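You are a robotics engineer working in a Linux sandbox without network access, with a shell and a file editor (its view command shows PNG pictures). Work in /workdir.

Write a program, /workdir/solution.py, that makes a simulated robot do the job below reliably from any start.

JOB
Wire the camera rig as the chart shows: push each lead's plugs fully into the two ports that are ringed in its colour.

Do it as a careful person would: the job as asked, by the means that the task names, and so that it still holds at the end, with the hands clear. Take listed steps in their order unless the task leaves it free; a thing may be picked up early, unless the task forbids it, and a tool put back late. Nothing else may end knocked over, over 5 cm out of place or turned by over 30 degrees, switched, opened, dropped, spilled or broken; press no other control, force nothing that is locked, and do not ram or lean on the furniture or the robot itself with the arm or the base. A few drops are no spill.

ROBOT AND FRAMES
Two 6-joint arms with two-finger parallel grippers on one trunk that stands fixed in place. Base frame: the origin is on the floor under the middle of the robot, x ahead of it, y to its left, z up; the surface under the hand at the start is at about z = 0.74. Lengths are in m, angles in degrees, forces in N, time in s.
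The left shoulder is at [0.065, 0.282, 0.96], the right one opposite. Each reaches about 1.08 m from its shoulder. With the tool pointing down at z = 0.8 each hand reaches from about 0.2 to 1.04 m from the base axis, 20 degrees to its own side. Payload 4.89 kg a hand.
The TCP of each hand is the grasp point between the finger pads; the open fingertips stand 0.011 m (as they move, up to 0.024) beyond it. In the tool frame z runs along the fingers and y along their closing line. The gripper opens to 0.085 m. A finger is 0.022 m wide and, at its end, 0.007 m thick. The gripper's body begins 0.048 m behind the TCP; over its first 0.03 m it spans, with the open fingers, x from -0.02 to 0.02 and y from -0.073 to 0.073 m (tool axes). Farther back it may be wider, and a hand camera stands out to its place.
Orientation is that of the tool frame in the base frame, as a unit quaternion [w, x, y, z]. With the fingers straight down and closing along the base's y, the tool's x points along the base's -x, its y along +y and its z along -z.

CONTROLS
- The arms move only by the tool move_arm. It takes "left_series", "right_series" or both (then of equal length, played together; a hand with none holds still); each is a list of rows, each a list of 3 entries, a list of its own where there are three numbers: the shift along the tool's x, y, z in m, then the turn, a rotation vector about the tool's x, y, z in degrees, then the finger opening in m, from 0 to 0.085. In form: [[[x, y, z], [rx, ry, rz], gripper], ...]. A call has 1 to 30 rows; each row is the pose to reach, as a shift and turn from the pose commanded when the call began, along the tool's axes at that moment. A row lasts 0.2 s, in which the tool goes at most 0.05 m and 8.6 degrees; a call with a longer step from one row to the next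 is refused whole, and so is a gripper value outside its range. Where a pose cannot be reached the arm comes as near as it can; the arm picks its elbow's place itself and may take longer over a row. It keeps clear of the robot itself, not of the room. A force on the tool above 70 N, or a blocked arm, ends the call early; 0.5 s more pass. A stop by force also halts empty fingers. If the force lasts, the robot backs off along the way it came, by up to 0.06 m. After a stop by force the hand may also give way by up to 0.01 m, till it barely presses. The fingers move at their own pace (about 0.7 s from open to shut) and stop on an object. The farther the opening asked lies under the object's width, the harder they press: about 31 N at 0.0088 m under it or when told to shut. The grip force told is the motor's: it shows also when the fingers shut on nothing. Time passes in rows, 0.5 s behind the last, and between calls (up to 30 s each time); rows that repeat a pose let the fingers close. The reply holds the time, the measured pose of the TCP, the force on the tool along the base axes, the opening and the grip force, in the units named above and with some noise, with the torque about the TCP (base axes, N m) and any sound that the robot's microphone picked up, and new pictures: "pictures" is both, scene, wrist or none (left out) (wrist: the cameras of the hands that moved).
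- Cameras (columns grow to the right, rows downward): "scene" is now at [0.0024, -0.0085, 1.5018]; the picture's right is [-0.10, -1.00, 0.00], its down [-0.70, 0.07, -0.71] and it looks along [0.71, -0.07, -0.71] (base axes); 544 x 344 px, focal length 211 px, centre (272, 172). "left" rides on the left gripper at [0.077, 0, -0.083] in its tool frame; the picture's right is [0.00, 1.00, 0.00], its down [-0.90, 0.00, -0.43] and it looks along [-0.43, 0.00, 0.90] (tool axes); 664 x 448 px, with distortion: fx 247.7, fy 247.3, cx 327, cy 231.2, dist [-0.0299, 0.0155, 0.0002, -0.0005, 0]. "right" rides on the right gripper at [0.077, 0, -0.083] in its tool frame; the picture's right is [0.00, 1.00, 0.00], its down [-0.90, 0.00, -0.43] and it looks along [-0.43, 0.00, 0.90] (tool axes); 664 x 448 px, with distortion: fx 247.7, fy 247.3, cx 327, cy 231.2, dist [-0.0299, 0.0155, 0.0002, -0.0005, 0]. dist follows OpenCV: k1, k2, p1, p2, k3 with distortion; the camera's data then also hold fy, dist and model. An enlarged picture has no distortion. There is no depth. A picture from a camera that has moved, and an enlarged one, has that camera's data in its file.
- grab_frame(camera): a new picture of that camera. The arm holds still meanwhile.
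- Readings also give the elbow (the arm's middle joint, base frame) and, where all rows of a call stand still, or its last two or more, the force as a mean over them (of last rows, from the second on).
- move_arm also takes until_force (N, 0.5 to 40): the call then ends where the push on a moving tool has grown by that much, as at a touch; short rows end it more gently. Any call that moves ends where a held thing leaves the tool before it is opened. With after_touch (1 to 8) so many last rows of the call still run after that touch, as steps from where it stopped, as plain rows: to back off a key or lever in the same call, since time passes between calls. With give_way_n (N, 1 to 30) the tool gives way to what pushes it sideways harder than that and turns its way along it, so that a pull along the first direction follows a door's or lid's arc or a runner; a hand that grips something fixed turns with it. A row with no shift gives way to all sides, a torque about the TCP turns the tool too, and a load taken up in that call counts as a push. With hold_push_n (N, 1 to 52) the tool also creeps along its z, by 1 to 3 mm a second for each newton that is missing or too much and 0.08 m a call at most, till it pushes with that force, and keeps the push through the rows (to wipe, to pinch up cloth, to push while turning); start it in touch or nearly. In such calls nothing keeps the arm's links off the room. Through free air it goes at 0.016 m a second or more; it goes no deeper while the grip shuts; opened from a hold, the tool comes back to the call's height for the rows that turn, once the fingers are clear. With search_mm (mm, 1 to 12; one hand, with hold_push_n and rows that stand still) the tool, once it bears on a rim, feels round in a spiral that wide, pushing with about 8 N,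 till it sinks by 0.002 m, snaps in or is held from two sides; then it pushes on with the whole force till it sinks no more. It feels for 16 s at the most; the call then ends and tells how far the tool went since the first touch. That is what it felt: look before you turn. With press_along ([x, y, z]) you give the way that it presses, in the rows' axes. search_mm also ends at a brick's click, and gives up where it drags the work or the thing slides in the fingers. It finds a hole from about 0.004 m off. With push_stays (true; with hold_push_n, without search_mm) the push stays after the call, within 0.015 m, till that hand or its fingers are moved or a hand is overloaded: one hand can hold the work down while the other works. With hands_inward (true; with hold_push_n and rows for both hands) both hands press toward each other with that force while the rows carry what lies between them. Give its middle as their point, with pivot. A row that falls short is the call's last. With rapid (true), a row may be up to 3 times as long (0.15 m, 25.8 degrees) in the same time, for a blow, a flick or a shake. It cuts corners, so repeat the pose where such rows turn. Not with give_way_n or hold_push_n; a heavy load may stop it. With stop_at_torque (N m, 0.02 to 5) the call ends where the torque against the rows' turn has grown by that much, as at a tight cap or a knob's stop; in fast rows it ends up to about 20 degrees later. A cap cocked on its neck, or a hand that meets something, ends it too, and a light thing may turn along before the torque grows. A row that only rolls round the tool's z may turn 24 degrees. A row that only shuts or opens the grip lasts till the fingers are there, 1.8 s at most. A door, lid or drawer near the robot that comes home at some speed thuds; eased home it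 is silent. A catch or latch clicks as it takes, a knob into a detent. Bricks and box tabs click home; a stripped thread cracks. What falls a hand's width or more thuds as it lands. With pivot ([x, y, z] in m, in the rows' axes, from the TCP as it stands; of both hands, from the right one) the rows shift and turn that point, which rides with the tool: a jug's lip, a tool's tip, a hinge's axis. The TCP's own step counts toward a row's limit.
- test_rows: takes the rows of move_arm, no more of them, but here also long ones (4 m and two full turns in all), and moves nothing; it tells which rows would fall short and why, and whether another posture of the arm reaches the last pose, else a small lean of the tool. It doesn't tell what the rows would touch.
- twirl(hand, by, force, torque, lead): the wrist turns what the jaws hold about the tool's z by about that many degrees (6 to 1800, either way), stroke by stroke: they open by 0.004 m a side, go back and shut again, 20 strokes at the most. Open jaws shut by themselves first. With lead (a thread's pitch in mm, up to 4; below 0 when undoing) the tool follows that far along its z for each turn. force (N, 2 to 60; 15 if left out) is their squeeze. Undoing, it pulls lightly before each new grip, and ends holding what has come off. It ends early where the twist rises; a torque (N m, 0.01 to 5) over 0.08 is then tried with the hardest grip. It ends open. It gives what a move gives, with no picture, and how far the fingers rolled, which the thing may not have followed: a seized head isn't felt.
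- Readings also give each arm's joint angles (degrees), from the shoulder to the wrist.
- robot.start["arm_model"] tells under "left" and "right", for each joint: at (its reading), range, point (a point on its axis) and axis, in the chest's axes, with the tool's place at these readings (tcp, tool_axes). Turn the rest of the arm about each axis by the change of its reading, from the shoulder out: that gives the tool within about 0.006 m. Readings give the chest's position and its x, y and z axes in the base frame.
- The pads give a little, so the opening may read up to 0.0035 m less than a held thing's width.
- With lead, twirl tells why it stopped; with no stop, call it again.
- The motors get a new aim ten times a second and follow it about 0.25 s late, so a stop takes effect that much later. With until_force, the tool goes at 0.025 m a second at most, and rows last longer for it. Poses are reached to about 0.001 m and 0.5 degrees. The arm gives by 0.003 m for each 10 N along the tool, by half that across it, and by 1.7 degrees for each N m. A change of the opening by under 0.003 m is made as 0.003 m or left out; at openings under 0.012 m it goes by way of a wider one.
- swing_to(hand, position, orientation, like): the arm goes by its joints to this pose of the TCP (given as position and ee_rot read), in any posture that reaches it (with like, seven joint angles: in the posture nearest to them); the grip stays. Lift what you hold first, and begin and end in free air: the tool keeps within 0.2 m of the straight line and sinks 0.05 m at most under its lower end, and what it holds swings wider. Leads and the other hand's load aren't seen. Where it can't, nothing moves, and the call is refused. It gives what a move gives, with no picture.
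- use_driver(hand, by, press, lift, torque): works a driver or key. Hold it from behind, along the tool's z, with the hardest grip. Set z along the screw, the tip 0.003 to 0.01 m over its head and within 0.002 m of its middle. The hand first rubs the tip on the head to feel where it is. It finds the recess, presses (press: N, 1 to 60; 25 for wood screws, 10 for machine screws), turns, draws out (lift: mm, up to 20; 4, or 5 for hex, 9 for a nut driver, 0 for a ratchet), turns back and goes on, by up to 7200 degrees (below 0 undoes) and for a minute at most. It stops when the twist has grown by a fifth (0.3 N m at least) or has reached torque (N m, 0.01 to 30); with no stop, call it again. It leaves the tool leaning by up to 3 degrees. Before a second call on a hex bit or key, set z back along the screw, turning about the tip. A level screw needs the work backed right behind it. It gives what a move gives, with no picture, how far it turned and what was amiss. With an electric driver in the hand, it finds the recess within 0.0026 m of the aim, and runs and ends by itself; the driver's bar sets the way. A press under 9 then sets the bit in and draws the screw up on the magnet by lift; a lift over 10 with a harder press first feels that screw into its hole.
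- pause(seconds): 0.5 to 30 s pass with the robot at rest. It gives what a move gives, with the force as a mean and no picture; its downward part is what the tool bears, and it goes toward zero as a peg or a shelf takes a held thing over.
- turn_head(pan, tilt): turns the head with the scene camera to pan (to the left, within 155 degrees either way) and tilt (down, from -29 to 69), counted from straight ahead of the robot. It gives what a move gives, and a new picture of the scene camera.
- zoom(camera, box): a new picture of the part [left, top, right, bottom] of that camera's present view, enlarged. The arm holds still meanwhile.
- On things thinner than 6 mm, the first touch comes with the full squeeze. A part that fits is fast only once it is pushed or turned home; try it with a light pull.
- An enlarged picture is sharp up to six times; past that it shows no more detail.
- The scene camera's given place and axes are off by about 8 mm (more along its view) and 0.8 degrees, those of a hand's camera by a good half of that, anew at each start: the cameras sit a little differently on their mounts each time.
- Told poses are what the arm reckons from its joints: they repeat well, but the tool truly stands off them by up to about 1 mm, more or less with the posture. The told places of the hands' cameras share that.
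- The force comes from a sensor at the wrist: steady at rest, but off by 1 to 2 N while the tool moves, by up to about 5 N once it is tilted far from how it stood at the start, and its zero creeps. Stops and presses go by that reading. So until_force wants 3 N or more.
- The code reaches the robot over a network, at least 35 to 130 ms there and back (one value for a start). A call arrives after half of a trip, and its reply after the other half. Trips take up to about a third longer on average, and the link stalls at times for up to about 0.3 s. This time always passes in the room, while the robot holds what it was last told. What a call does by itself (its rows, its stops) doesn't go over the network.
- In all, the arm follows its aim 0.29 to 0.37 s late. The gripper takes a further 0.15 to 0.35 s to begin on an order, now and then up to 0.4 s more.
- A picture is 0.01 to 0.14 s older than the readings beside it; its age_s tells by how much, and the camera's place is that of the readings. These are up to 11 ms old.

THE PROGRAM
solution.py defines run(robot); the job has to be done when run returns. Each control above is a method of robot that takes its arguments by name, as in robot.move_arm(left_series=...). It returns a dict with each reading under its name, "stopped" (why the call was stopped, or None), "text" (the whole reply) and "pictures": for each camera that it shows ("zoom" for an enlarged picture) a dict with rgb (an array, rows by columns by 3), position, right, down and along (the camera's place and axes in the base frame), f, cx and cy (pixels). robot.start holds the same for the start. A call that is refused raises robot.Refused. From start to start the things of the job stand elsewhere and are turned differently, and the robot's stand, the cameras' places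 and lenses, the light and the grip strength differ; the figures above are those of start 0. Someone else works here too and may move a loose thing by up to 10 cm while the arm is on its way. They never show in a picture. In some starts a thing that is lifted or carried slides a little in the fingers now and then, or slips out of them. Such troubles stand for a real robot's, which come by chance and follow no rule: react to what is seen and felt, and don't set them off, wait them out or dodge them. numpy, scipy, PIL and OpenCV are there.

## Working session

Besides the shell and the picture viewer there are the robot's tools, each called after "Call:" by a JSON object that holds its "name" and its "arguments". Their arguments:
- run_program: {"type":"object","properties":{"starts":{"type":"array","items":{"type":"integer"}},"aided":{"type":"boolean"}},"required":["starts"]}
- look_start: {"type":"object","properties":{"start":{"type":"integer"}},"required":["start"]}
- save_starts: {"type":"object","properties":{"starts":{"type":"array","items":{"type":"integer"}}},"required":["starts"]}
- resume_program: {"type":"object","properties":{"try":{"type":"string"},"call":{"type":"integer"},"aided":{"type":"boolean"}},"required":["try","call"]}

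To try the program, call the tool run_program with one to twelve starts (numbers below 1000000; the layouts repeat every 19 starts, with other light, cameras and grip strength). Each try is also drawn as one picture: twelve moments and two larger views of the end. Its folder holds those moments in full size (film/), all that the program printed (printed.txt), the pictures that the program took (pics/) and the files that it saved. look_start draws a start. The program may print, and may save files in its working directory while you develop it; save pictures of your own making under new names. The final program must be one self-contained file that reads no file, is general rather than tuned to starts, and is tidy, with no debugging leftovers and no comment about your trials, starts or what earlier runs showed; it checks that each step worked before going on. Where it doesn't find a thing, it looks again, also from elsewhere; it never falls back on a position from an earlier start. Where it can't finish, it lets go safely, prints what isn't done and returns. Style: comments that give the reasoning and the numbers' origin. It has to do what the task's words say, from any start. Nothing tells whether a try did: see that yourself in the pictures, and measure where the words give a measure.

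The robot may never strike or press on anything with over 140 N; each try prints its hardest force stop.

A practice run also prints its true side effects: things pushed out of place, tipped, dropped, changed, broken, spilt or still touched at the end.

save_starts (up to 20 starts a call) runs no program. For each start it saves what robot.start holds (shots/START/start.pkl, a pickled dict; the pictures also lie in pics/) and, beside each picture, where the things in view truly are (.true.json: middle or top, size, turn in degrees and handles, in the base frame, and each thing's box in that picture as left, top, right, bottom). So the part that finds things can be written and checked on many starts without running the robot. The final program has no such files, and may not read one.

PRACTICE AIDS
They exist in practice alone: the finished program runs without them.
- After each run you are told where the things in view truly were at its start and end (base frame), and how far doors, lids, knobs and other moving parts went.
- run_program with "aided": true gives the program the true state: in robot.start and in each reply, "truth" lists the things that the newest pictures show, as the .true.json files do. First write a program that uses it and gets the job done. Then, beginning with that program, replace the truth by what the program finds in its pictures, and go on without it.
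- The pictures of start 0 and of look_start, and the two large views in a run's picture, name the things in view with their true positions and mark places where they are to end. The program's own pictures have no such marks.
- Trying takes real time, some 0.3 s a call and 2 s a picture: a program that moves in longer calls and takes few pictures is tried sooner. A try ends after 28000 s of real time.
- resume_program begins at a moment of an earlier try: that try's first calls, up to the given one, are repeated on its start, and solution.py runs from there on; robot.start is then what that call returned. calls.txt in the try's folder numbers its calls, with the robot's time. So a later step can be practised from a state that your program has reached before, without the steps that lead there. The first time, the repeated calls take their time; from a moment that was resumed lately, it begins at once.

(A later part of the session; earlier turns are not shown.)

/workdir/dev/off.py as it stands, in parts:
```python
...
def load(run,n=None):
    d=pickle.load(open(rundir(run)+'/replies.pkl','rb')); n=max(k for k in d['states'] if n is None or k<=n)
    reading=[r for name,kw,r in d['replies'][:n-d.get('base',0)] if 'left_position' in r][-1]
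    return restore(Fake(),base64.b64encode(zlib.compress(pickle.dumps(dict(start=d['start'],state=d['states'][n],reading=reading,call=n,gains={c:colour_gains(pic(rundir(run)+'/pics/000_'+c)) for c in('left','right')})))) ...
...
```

View /workdir/dev/m1.png

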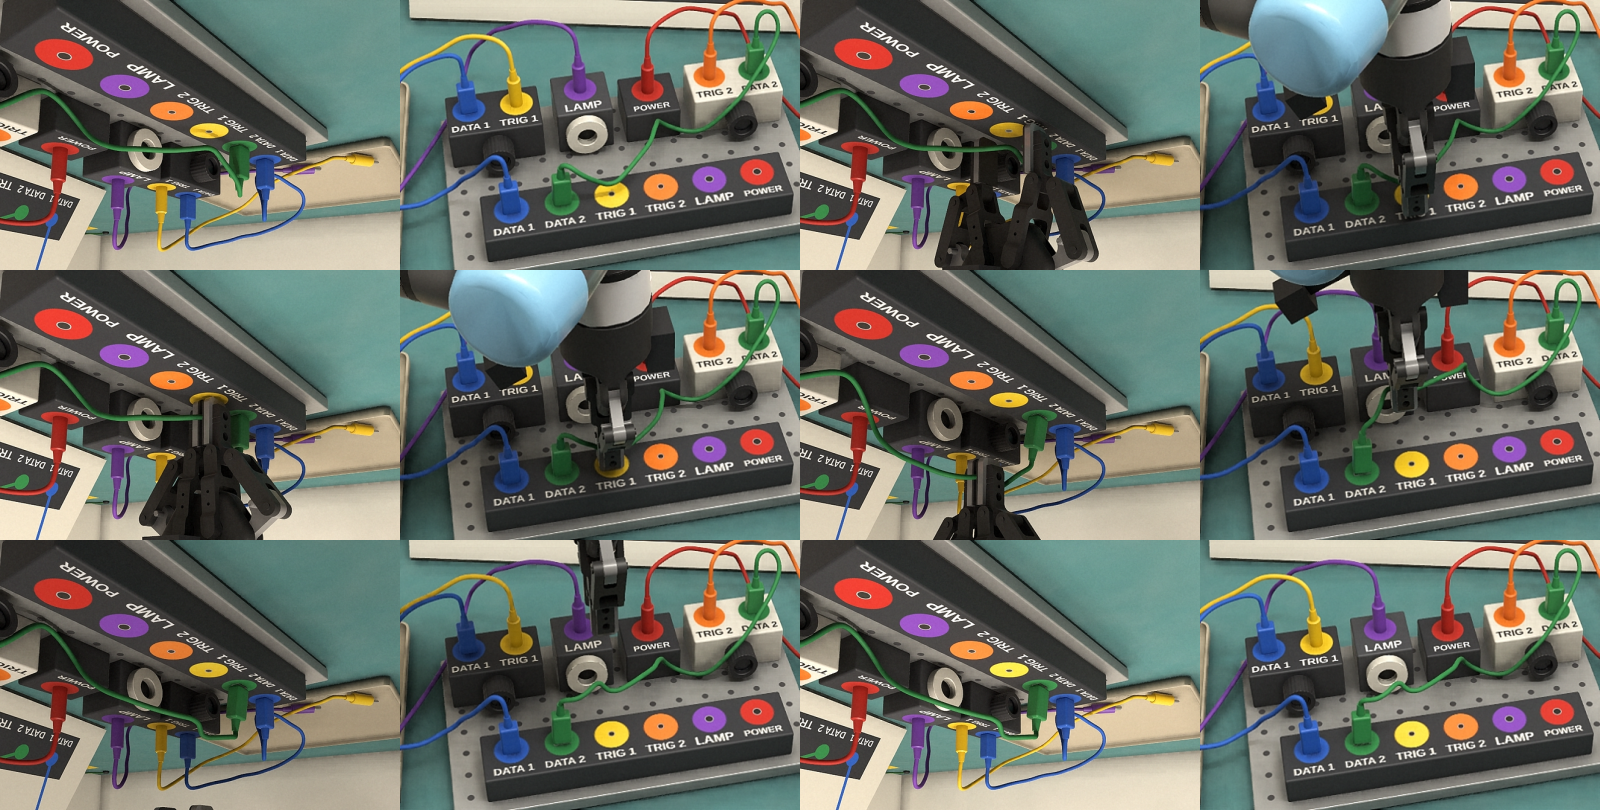

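```bash
cd /workdir && ls runs/040_start2048 runs/040_start2048/pics | head -30; sed -n 1,5p runs/040_start2048/calls.txt; grep -n zoom runs/040_start2048/calls.txt | awk -F: '{print $1}' | wc -l; cat > dev/sheet.py <<'E'
# contact sheet of the zooms between two call numbers
import glob,cv2,sys,numpy as np,re
run=sys.argv[1]
fs=sorted(glob.glob('/workdir/runs/%s/pics/*zoom.png'%run),key=lambda f:int(f.split('/')[-1].split('_')[0]))
calls=[int(re.match(r'\s*(\d+)',l).group(1)) for l in open('/workdir/runs/%s/calls.txt'%run) if 'zoom' in l and re.match(r'\s*\d',l)]
print(len(fs),len(calls))
a,b=int(sys.argv[2]),int(sys.argv[3]); w=int(sys.argv[4]) if len(sys.argv)>4 else 520; n=int(sys.argv[5]) if len(sys.argv)>5 else 3
ims=[]
for f,c in zip(fs,calls):
    if a<=c<=b:
        im=cv2.resize(cv2.imread(f),(w,w*27//40),interpolation=cv2.INTER_AREA); cv2.putText(im,str(c),(4,18),0,0.6,(0,0,255),2); ims.append(im)
while len(ims)%n: ims.append(ims[0]*0)
cv2.imwrite('/workdir/dev/m1.png',np.vstack([np.hstack(ims[i:i+n]) for i in range(0,len(ims),n)]))
E
python3 dev/sheet.py 040_start2048 284 327
```

```text
runs/040_start2048:
calls.txt
film
film.png
log.txt
pics
printed.txt
replies.pkl
solution.py

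runs/040_start2048/pics:
000_left.json
000_left.png
000_right.json
000_right.png
000_scene.json
000_scene.png
001_zoom.json
001_zoom.png
002_zoom.json
002_zoom.png
004_zoom.json
004_zoom.png
005_zoom.json
005_zoom.png
007_zoom.json
007_zoom.png
010_zoom.json
010_zoom.png
013_zoom.json
1 0.1 s zoom
2 0.2 s zoom
3 2.2 s move_arm
4 2.2 s zoom
5 2.3 s zoom
191
191 191
```

View /workdir/dev/m1.png

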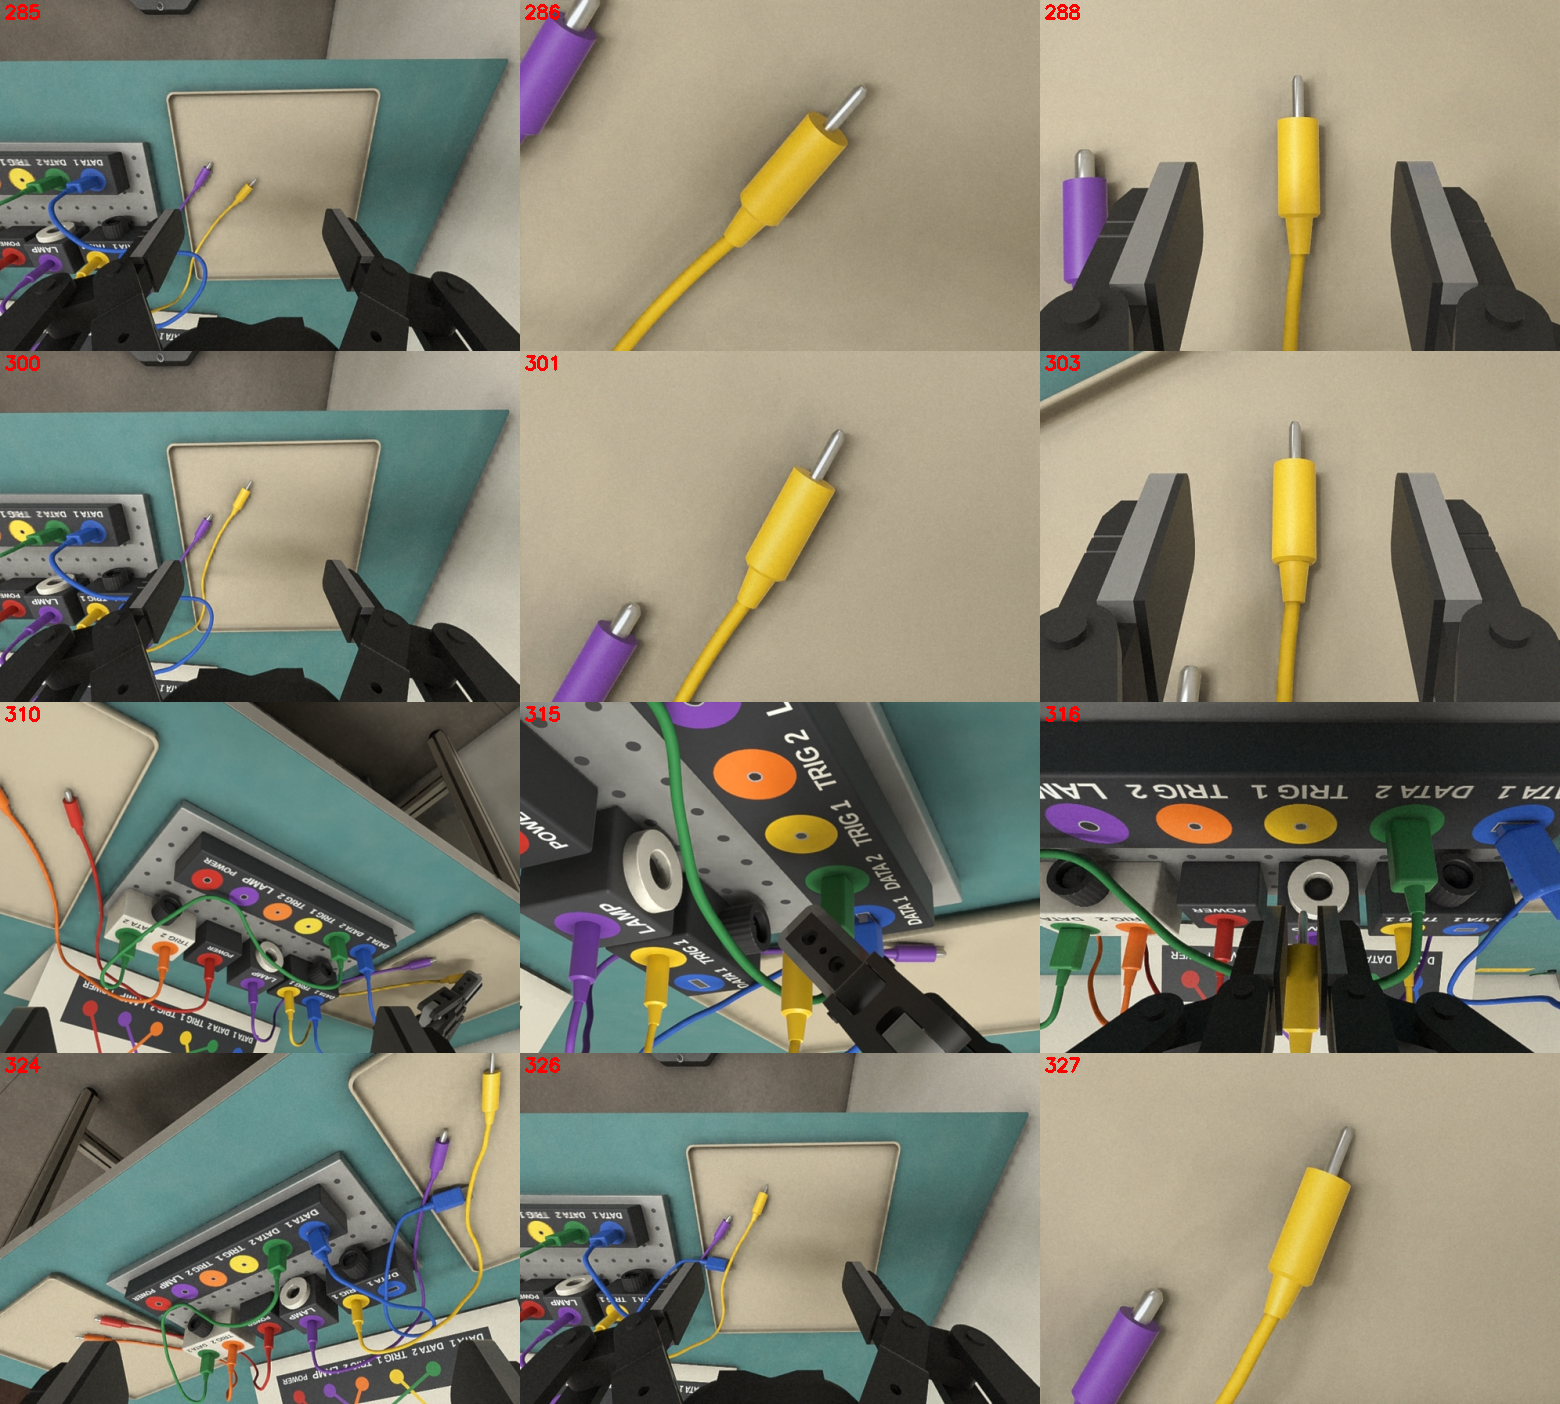

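```bash
cd /workdir && cat runs/040_start2048/log.txt | cut -c1-170 | sed -n 330,400p | grep -v -e ' find ' -e register; python3 dev/sheet.py 040_start2048 496 560 400 4
```

```text
 799.5 #508 SETBACK the device's blue plug the fingers shut to 20 mm, which is not the plug's size
 805.0 #513 lying blue left mid [0.8    0.0434 0.7373] rig [120. -16.] tail -24 pitch 12 roll 38 share 0.25
 805.0 #514 lying blue left mid [0.6817 0.2058 0.7824] rig [  1. 145.] tail -87 pitch -67 roll 9 share 0.90
 805.0 #514 any grasp (0, 14, np.float64(0.0)) least depth 0.00
 809.4 #516 lying2 blue mid [0.6815 0.206  0.7822] rig [  0. 146.] tail -90 pitch -70 roll 9 share 0.83
 809.4 #516 any grasp (0, 14, np.float64(0.0)) least depth 0.00
 809.4 #516 spot mid [0.6822 0.3202 0.7502] rig [  0. 260.] tail -59 pitch -0 roll 0 15
 814.7 #519 descent short -3.4 miss [-0.7  0.1 -3.4] z 26.8 [1.9 2.2 0.9]
 819.8 #523 SETBACK the device's blue plug the fingers shut to 20 mm, which is not the plug's size
 827.5 #528 lying blue left mid [0.8098 0.0299 0.7254] rig [130. -30.] tail -11 pitch 1 roll 44 share 0.36
 827.5 #529 lying blue left mid [0.6817 0.2065 0.7823] rig [  0. 146.] tail -88 pitch -68 roll 9 share 0.89
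 827.5 #529 any grasp (0, 8, np.float64(0.0)) least depth 0.00
 832.0 #531 lying2 blue mid [0.6813 0.2065 0.7818] rig [ -0. 146.] tail -90 pitch -70 roll 9 share 0.80
 832.0 #531 any grasp (0, 8, np.float64(0.0)) least depth 0.00
 832.0 #531 spot mid [0.6422 0.3204 0.7502] rig [-40. 259.] tail -49 pitch -0 roll 0 15
 837.2 #534 descent short -3.1 miss [ 0.1 -0.2 -3.1] z 21.2 [1.7 2.1 0.6]
 842.2 #538 SETBACK the device's blue plug the fingers shut to 20 mm, which is not the plug's size
 860.5 #549 standing ('blue', 'hub') out 3.0 share 2.97 of 4
 879.9 #559 standing ('blue', 'hub') out 2.9 share 4.09 of 8
 887.6 #562   push left 2.6 off [ 0.07 -0.02] F [0. 0. 0.] turn 0.16 
 889.0 #563   push left 2.6 off [-0.15 -0.02] F [-0.9  0.6  8.6] turn 0.26 
 890.3 #564   push left -0.5 off [-0.35 -0.24] F [-0.4  0.2  9.1] turn 0.36 
 891.6 #565   push left -0.7 off [-0.32 -0.14] F [-4.  -1.1 18.2] turn 0.46 
 893.0 #566   push left -0.7 off [-0.45 -0.  ] F [-2.9 -1.  23.4] turn 0.78 
 894.3 #567   push left -0.8 off [-0.37 -0.16] F [-0.9  0.1 31.3] turn 0.61 
 895.7 #568   push left -0.9 off [-0.32 -0.22] F [-3.9  0.  40.1] turn 0.42 
 899.7 #571 DONE ('blue', 'hub')
 915.1 #581 standing ('yellow', 'hub') out -0.2 share 3.58 of 4
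 915.1 #581 standing ('orange', 'hub') out -0.2 share 3.60 of 4
 915.1 #581 standing ('orange', 'device') out -0.2 share 3.33 of 4
 915.1 #581 standing ('red', 'hub') out -0.4 share 3.12 of 4
 915.1 #581 standing ('red', 'device') out -0.4 share 2.59 of 4
 915.1 #581 standing ('blue', 'hub') out -0.1 share 3.28 of 4
 915.1 #581 standing ('purple', 'hub') out -0.3 share 3.31 of 4
 915.1 #581 standing ('purple', 'device') out -0.3 share 2.59 of 4
 915.1 #581 standing ('yellow', 'device') out 0.4 share 1.78 of 4
 915.1 #581 standing ('green', 'hub') out 0.1 share 3.55 of 4
 915.1 #581 standing ('green', 'device') out -0.1 share 2.78 of 4
 922.6 #585 lying blue left mid [0.7869 0.0708 0.7537] rig [106.  11.] tail -88 pitch 43 roll 17 share 0.37
 922.6 #586 lying blue left mid [0.684  0.2038 0.777 ] rig [  2. 143.] tail -76 pitch -28 roll 0 share 0.86
 922.6 #586 any grasp (-20, 14, np.float64(0.0)) least depth 0.00
191 191
```

View /workdir/dev/m1.png

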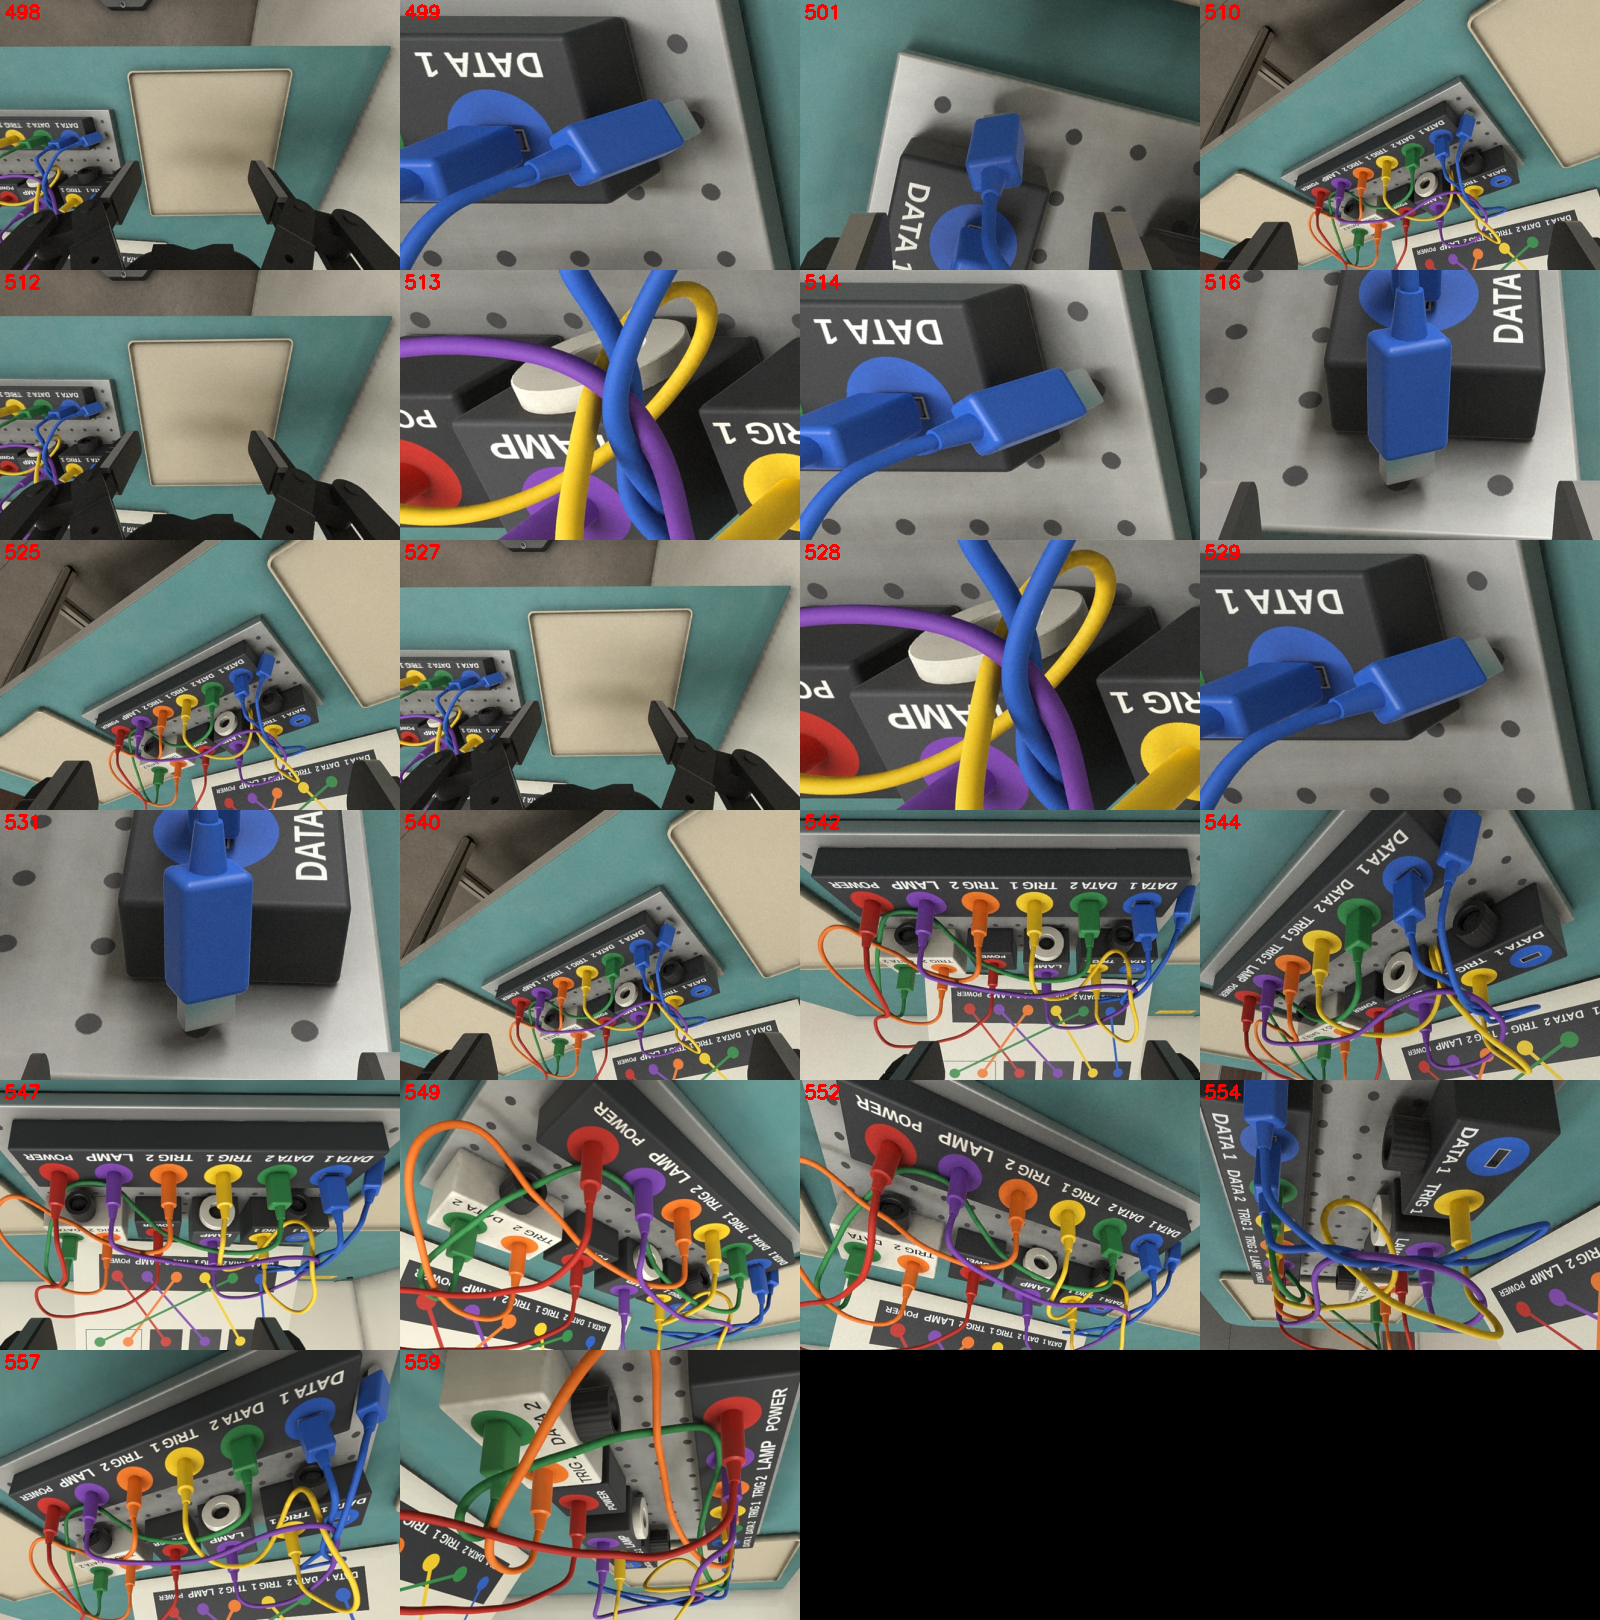

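```bash
cd /workdir && cat dev/hooks.py dev/m3.py dev/m6.py build.py; grep -l "heard: pop" runs/*/log.txt; grep -h -o "heard: [a-z ,]*" runs/*/log.txt | sort | uniq -c
```

```text
import pickle, time, base64, zlib, traceback
REPLIES = []
LOG = open("log.txt", "w") if __name__ != "replay" else None
def note(*a):
    line = "%6.1f #%d " % (CLOCK[0], BASE[0] + len(REPLIES)) + " ".join(str(x) for x in a)
    if LOG: LOG.write(line + "\n"); LOG.flush()
    else: print(line)
CLOCK = [0.0]; BASE = [0]
def told(hand, reply, poses):
    CLOCK[0] = reply["clock"]
    if CLOCK[0] > 1300: raise RuntimeError("dev time cap")
    extra = [l for l in reply["text"].split("\n") if not l.startswith(("left_", "right_", "chest", "head", "clock", "left joints allow", "right joints allow"))]
    if reply["stopped"] or extra: note("   call", hand.side, len(poses), (reply["stopped"] or "")[:70], [e[:90] for e in extra if not e.startswith("stopped in")], "F", hand.force, "gap", hand.gap)
def keep(*a): pass
def describe(job, pose):
    m = pose.place(-UP * BODY / 2); l = job.rig.pose.local(m)
    return "mid %s rig %s tail %.0f pitch %.0f roll %.0f" % (m.round(4), (l[:2] * 1000).round(), heading(-pose.R[:, 2]), np.degrees(np.arcsin(pose.R[2, 2])), np.degrees(np.arcsin(abs(pose.R[2, 1]))))
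class Recorder:
    def __init__(s, robot):
        s._r = robot; s.start = robot.start; s.Refused = robot.Refused
    def __getattr__(s, name):
        f = getattr(s._r, name)
        def call(**kw):
            r = f(**kw)
            REPLIES.append((name, kw, {**r, "pictures": {c: {k: v for k, v in p.items() if k != "rgb"} for c, p in r.get("pictures", {}).items()}}))
            return r
        return call
def state_of(job):
    return dict(done=job.done, rig=vars(job.rig).copy(), frame=job.room.frame, sides=dict(job.room.sides),
                hands={h.side: dict(aim=h.aim, opening=h.opening, mount_error=h.mount_error, gains=h.gains) for h in job.hands})
def plain(o):
    if isinstance(o, Pose): return ("POSE", o.p, o.R)
    if isinstance(o, dict): return {k: plain(v) for k, v in o.items()}
    if isinstance(o, set): return set(o)
    return o
def unplain(o):
    if isinstance(o, tuple) and len(o) == 3 and isinstance(o[0], str) and o[0] == "POSE": return Pose(o[1], o[2])
    if isinstance(o, dict): return {k: unplain(v) for k, v in o.items()}
    return o
STATES = {}
def snapshot(job):
    if job.rig: STATES[BASE[0] + len(REPLIES)] = plain(state_of(job))
def restore(robot, blob):
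    d = pickle.loads(zlib.decompress(base64.b64decode(blob))); st = unplain(d["state"])
    now = robot.start; start = d["start"]
    for p in start["pictures"].values(): p["rgb"] = np.broadcast_to(np.uint8(np.arange(p["rgb"][1]) % 50 + 100)[:, None] * np.uint8([0, 1, 1]) + np.uint8([100, 0, 0]), p["rgb"])
    robot.start = start
    job = Job(robot); rig = Rig.__new__(Rig); vars(rig).update(st["rig"]); job.set_rig(rig)
    job.room.frame = st["frame"]; job.room.sides = st["sides"]
    for h in job.hands: h.gains = d.get("gains", {}).get(h.side); vars(h).update(st["hands"][h.side]); h.read(d["reading"])
    BASE[0] = d["call"]; job.done = st.get('done', set(rig.plugged)); job.survey = lambda: True
    return job
def dump(robot):
    if LOG:
        start = {**robot.start, "pictures": {c: {**p, "rgb": p["rgb"].shape} for c, p in robot.start["pictures"].items()}}
        pickle.dump(dict(start=start, replies=REPLIES, states=STATES, base=BASE[0]), open("replies.pkl", "wb"))
def run(robot):
    robot=Recorder(robot)
    try:
        job=restore(robot,BLOB) if "BLOB" in globals() else Job(robot)
        undone=job.work(); job.withdraw(); note("MISSING",undone); print(undone or "ALL HOME"); snapshot(job)
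    except Exception: note(traceback.format_exc()); print("CRASH")
    dump(robot)
def run(robot):
    robot=Recorder(robot)
    try:
        job=restore(robot,BLOB); job.in_doubt=True
        undone=job.work(); job.withdraw(); note("MISSING",undone); print(undone or "ALL HOME"); snapshot(job)
    except Exception: note(traceback.format_exc()); print("CRASH")
    dump(robot)
"""python3 build.py final | python3 build.py dev/main.py [run call]"""
import sys,glob,pickle,zlib,base64,re
src=''.join(open(f).read() for f in sorted(glob.glob('/workdir/src/[a-e]_*.py')))
if sys.argv[1]=='final':
    src=''.join(l for l in src.splitlines(True) if not l.rstrip().endswith('#DEV'))
else:
    src+='\n'+open('/workdir/dev/hooks.py').read()
    if len(sys.argv)>2:
        d=pickle.load(open('/workdir/runs/%s/replies.pkl'%sys.argv[2],'rb')); n=int(sys.argv[3])
        reading=[r for name,kw,r in d['replies'][:n-d.get('base',0)] if 'left_position' in r][-1]
        sys.path.insert(0,'/workdir/dev'); import off
        gains={c:off.colour_gains(off.pic('/workdir/runs/%s/pics/000_%s'%(sys.argv[2],c))) for c in('left','right')}
        src+='BLOB=%r\n'%base64.b64encode(zlib.compress(pickle.dumps(dict(start=d['start'],state=d['states'][n],reading=reading,call=n,gains=gains))))
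    src+=open(sys.argv[1]).read()
open('/workdir/solution.py','w').write(src); compile(src,'solution.py','exec')
runs/014_start37/log.txt
runs/021_start37/log.txt
runs/023_start2020/log.txt
runs/028_start2044/log.txt
runs/040_start2048/log.txt
      5 heard: pop
   1335 heard: snap
      9 heard: thud
```

```bash
cd /workdir && cat > /tmp/mk.py <<'E'
import pickle,sys
d=pickle.load(open('/workdir/runs/040_start2048/replies.pkl','rb'))
name,kw,r=d['replies'][310]
print(name,{k:(v if k!='left_series' else len(v)) for k,v in kw.items()})
for row in kw['left_series']: print([round(x,4) for x in row[0]],[round(x,1) for x in row[1]],row[2])
rows=kw['left_series']
src='''
import numpy as np
from scipy.spatial.transform import Rotation as R
ROWS=%r
def run(robot):
    p0,r0=np.zeros(3),R.identity()
    for n in (3,5,7,9,10,11,12,13,14):
        rows=[]
        for row in ROWS[getattr(run,'n',0):n]:
            p,r=np.array(row[0]),R.from_rotvec(row[1],degrees=True)
            rows.append([r0.inv().apply(p-p0).tolist(),(r0.inv()*r).as_rotvec(degrees=True).tolist(),row[2]])
        p0,r0=p,r; run.n=n
        x=robot.move_arm(left_series=rows)
        print(n,x['left_position'],x['left_wrist_force'],x['left_finger_gap'],[l for l in x['text'].split('\\n') if 'heard' in l])
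        robot.zoom(camera='right',box=[330,190,664,420])
'''%rows
open('/workdir/solution.py','w').write(src)
E
python3 /tmp/mk.py; cat runs/040_start2048/pics/310_zoom.json | head -30
```

```text
move_arm {'left_series': 15}
[0.0022, -0.0004, -0.0009] [0.1, -1.9, -0.7] 0.0
[0.0066, -0.0012, -0.0027] [0.2, -5.7, -2.2] 0.0
[0.0131, -0.0024, -0.0055] [0.4, -11.5, -4.3] 0.0
[0.0219, -0.0041, -0.0092] [0.6, -19.1, -7.2] 0.0
[0.0306, -0.0057, -0.0128] [0.9, -26.7, -10.1] 0.0
[0.0394, -0.0073, -0.0165] [1.1, -34.4, -12.9] 0.0
[0.0481, -0.009, -0.0201] [1.3, -42.0, -15.8] 0.0
[0.0569, -0.0106, -0.0238] [1.6, -49.7, -18.7] 0.0
[0.0656, -0.0122, -0.0275] [1.8, -57.3, -21.6] 0.0
[0.0744, -0.0139, -0.0311] [2.1, -65.0, -24.5] 0.0
[0.0831, -0.0155, -0.0348] [2.3, -72.6, -27.3] 0.0
[0.0919, -0.0171, -0.0384] [2.6, -80.2, -30.2] 0.0
[0.0984, -0.0184, -0.0412] [2.7, -86.0, -32.4] 0.0
[0.1006, -0.0188, -0.0421] [2.8, -87.9, -33.1] 0.0
[0.1006, -0.0188, -0.0421] [2.8, -87.9, -33.1] 0.0cat: runs/040_start2048/pics/310_zoom.json: No such file or directory
```

Call:
{"name": "resume_program", "arguments": {"try": "040_start2048", "call": 310}}

```text
start 2048: the program ran to its end; ended at 457 s after 18 calls; force stops 0; side effects: rig yellow lead a is still touched; picture: runs/041_start2048/film.png
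truly, at the start (base frame, m): blue lead middle [0.749, 0.478, 0.746]; blue plug middle [0.632, 0.496, 0.75], turned -89.0 degrees; blue plug middle [0.632, 0.457, 0.75], turned -89.0 degrees; yellow lead middle [0.751, 0.396, 0.746]; yellow plug middle [0.63, 0.414, 0.75], turned -89.0 degrees; yellow plug middle [0.631, 0.374, 0.75], turned -89.0 degrees; purple lead middle [0.752, 0.314, 0.746]; purple plug middle [0.634, 0.332, 0.75], turned -89.0 degrees; purple plug middle [0.634, 0.292, 0.75], turned -89.0 degrees; red lead middle [0.767, -0.185, 0.746]; red plug middle [0.648, -0.172, 0.75], turned -86.0 degrees; red plug middle [0.65, -0.212, 0.75], turned -87.0 degrees; orange lead middle [0.772, -0.266, 0.746]; orange plug middle [0.651, -0.254, 0.75], turned -86.0 degrees; orange plug middle [0.653, -0.294, 0.75], turned -87.0 degrees; green lead middle [0.776, -0.349, 0.746]
truly, at the end (base frame, m): blue lead middle [0.772, 0.224, 0.833]; blue plug middle [0.681, 0.173, 0.796], turned -90.0 degrees; blue plug middle [0.762, 0.304, 0.752], turned -92.0 degrees; yellow lead middle [0.763, 0.268, 0.91]; yellow plug middle [0.644, 0.344, 0.893], turned -150.0 degrees; yellow plug middle [0.795, 0.151, 0.804], turned -90.0 degrees; purple lead middle [0.813, 0.192, 0.793]; purple plug middle [0.688, 0.298, 0.751], turned -135.0 degrees; purple plug middle [0.795, 0.092, 0.812], turned -90.0 degrees; red lead middle [0.822, -0.072, 0.788]; red plug middle [0.795, 0.027, 0.8], turned -92.0 degrees; red plug middle [0.701, -0.179, 0.751], turned -49.0 degrees; orange lead middle [0.829, -0.126, 0.786]; orange plug middle [0.794, -0.033, 0.804], turned -91.0 degrees; orange plug middle [0.717, -0.243, 0.75], turned -50.0 degrees; green lead middle [0.719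, -0.012, 0.825]
3 [0.6568, 0.3455, 0.8022] [0.3, -0.9, 0.0] 0.012 []
5 [0.6503, 0.3443, 0.8205] [0.8, -2.2, -0.9] 0.012 []
7 [0.6437, 0.3451, 0.8387] [0.3, -0.9, -0.5] 0.012 ['heard: pop']
9 [0.6374, 0.345, 0.857] [0.7, -0.7, -0.3] 0.012 []
10 [0.6344, 0.3451, 0.8662] [1.1, -1.1, -0.3] 0.012 []
11 [0.6311, 0.3449, 0.875] [0.9, -0.8, -0.3] 0.012 []
12 [0.6279, 0.3451, 0.8844] [1.1, -1.4, -0.6] 0.012 []
13 [0.6256, 0.3448, 0.8908] [1.2, -1.7, -0.8] 0.012 []
14 [0.6248, 0.3448, 0.8931] [1.4, -1.8, -0.4] 0.012 []
```

```bash
cd /workdir && ls runs/041_start2048/pics | head -30; python3 - <<'E'
import glob,cv2,numpy as np
fs=sorted(glob.glob('/workdir/runs/041_start2048/pics/*zoom.png'),key=lambda f:int(f.split('/')[-1].split('_')[0]))
ims=[cv2.imread(f) for f in fs[-9:]][:4]
print([i.shape for i in ims],len(fs))
cv2.imwrite('/workdir/dev/m1.png',np.vstack([np.hstack(ims[:2]),np.hstack(ims[2:4])]))
E
```

```text
354_zoom.json
354_zoom.png
356_zoom.json
356_zoom.png
358_zoom.json
358_zoom.png
360_zoom.json
360_zoom.png
362_zoom.json
362_zoom.png
364_zoom.json
364_zoom.png
366_zoom.json
366_zoom.png
368_zoom.json
368_zoom.png
370_zoom.json
370_zoom.png
372_zoom.json
372_zoom.png
[(447, 664, 3), (447, 664, 3), (447, 664, 3), (447, 664, 3)] 10
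```

View /workdir/dev/m1.png

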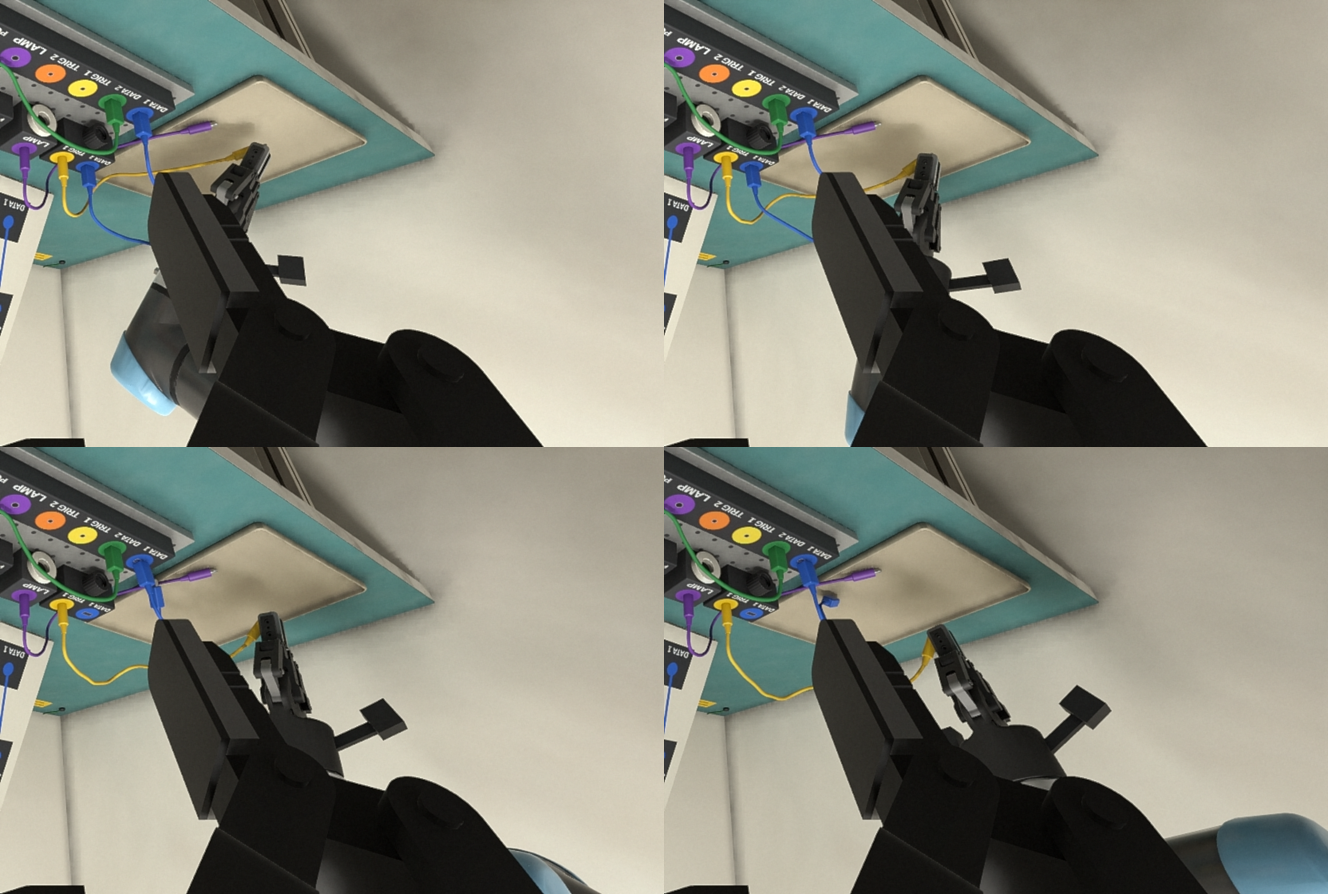

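```bash
cd /workdir && cat > /tmp/mk.py <<'E'
import pickle,sys
d=pickle.load(open('/workdir/runs/040_start2048/replies.pkl','rb'))
name,kw,r=d['replies'][310]
rows=kw['left_series']
src='''
import numpy as np
from scipy.spatial.transform import Rotation as R
ROWS=%r
def run(robot):
    robot.move_arm(right_series=[[[0,0,0],[-8*n,0,0],0.085] for n in range(1,5)]+[[[0,0,0],[-32,-8*n,0],0.085] for n in range(1,3)])
    def look():
        robot.zoom(camera='right',box=[232,150,472,310]); robot.zoom(camera='scene',box=[150,100,270,176])
    look()
    p0,r0=np.zeros(3),R.identity()
    for n in (3,4,5,6):
        rows=[]
        for row in ROWS[getattr(run,'n',0):n]:
            p,r=np.array(row[0]),R.from_rotvec(row[1],degrees=True)
            rows.append([r0.inv().apply(p-p0).tolist(),(r0.inv()*r).as_rotvec(degrees=True).tolist(),row[2]])
        p0,r0=p,r; run.n=n
        x=robot.move_arm(left_series=rows)
        print(n,x['left_position'],x['left_wrist_force'],x['left_finger_gap'],[l for l in x['text'].split('\\n') if 'heard' in l])
        look()
'''%rows
open('/workdir/solution.py','w').write(src)
E
python3 /tmp/mk.py
```

```text
(no output)
```

Call:
{"name": "resume_program", "arguments": {"try": "040_start2048", "call": 310}}

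```text
start 2048: the program ran to its end; ended at 454 s after 15 calls; force stops 0; side effects: rig yellow lead a is still touched; rig blue lead is still touched; picture: runs/042_start2048/film.png
truly, at the start (base frame, m): blue lead middle [0.749, 0.478, 0.746]; blue plug middle [0.632, 0.496, 0.75], turned -89.0 degrees; blue plug middle [0.632, 0.457, 0.75], turned -89.0 degrees; yellow lead middle [0.751, 0.396, 0.746]; yellow plug middle [0.63, 0.414, 0.75], turned -89.0 degrees; yellow plug middle [0.631, 0.374, 0.75], turned -89.0 degrees; purple lead middle [0.752, 0.314, 0.746]; purple plug middle [0.634, 0.332, 0.75], turned -89.0 degrees; purple plug middle [0.634, 0.292, 0.75], turned -89.0 degrees; red lead middle [0.767, -0.185, 0.746]; red plug middle [0.648, -0.172, 0.75], turned -86.0 degrees; red plug middle [0.65, -0.212, 0.75], turned -87.0 degrees; orange lead middle [0.772, -0.266, 0.746]; orange plug middle [0.651, -0.254, 0.75], turned -86.0 degrees; orange plug middle [0.653, -0.294, 0.75], turned -87.0 degrees; green lead middle [0.776, -0.349, 0.746]
truly, at the end (base frame, m): blue lead middle [0.721, 0.263, 0.881]; blue plug middle [0.681, 0.172, 0.795], turned -90.0 degrees; blue plug middle [0.792, 0.204, 0.809], turned -94.0 degrees; yellow lead middle [0.798, 0.262, 0.836]; yellow plug middle [0.658, 0.342, 0.812], turned -149.0 degrees; yellow plug middle [0.795, 0.151, 0.804], turned -90.0 degrees; purple lead middle [0.813, 0.192, 0.793]; purple plug middle [0.688, 0.298, 0.751], turned -136.0 degrees; purple plug middle [0.795, 0.092, 0.812], turned -90.0 degrees; red lead middle [0.822, -0.072, 0.788]; red plug middle [0.795, 0.027, 0.8], turned -92.0 degrees; red plug middle [0.701, -0.179, 0.751], turned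 -49.0 degrees; orange lead middle [0.829, -0.126, 0.786]; orange plug middle [0.794, -0.033, 0.804], turned -91.0 degrees; orange plug middle [0.717, -0.243, 0.75], turned -50.0 degrees; green lead middle [0.719, -0.012, 0.825]
3 [0.6567, 0.3452, 0.8022] [0.1, -0.9, -0.2] 0.012 []
4 [0.6542, 0.345, 0.8114] [0.4, -1.0, -0.1] 0.012 []
5 [0.6508, 0.3446, 0.8205] [0.7, -2.5, -1.4] 0.012 []
6 [0.6471, 0.3433, 0.8279] [2.4, -5.9, -5.0] 0.012 []
```

```bash
cd /workdir && python3 - <<'E'
import glob,cv2,numpy as np
fs=sorted(glob.glob('/workdir/runs/042_start2048/pics/*zoom.png'),key=lambda f:int(f.split('/')[-1].split('_')[0]))
ims=[cv2.resize(cv2.imread(f),(664,447)) for f in fs[-10:]]
cv2.imwrite('/workdir/dev/m1.png',np.vstack([np.hstack(ims[i:i+2]) for i in (0,2,6)]))
E
```

```text
(no output)
```

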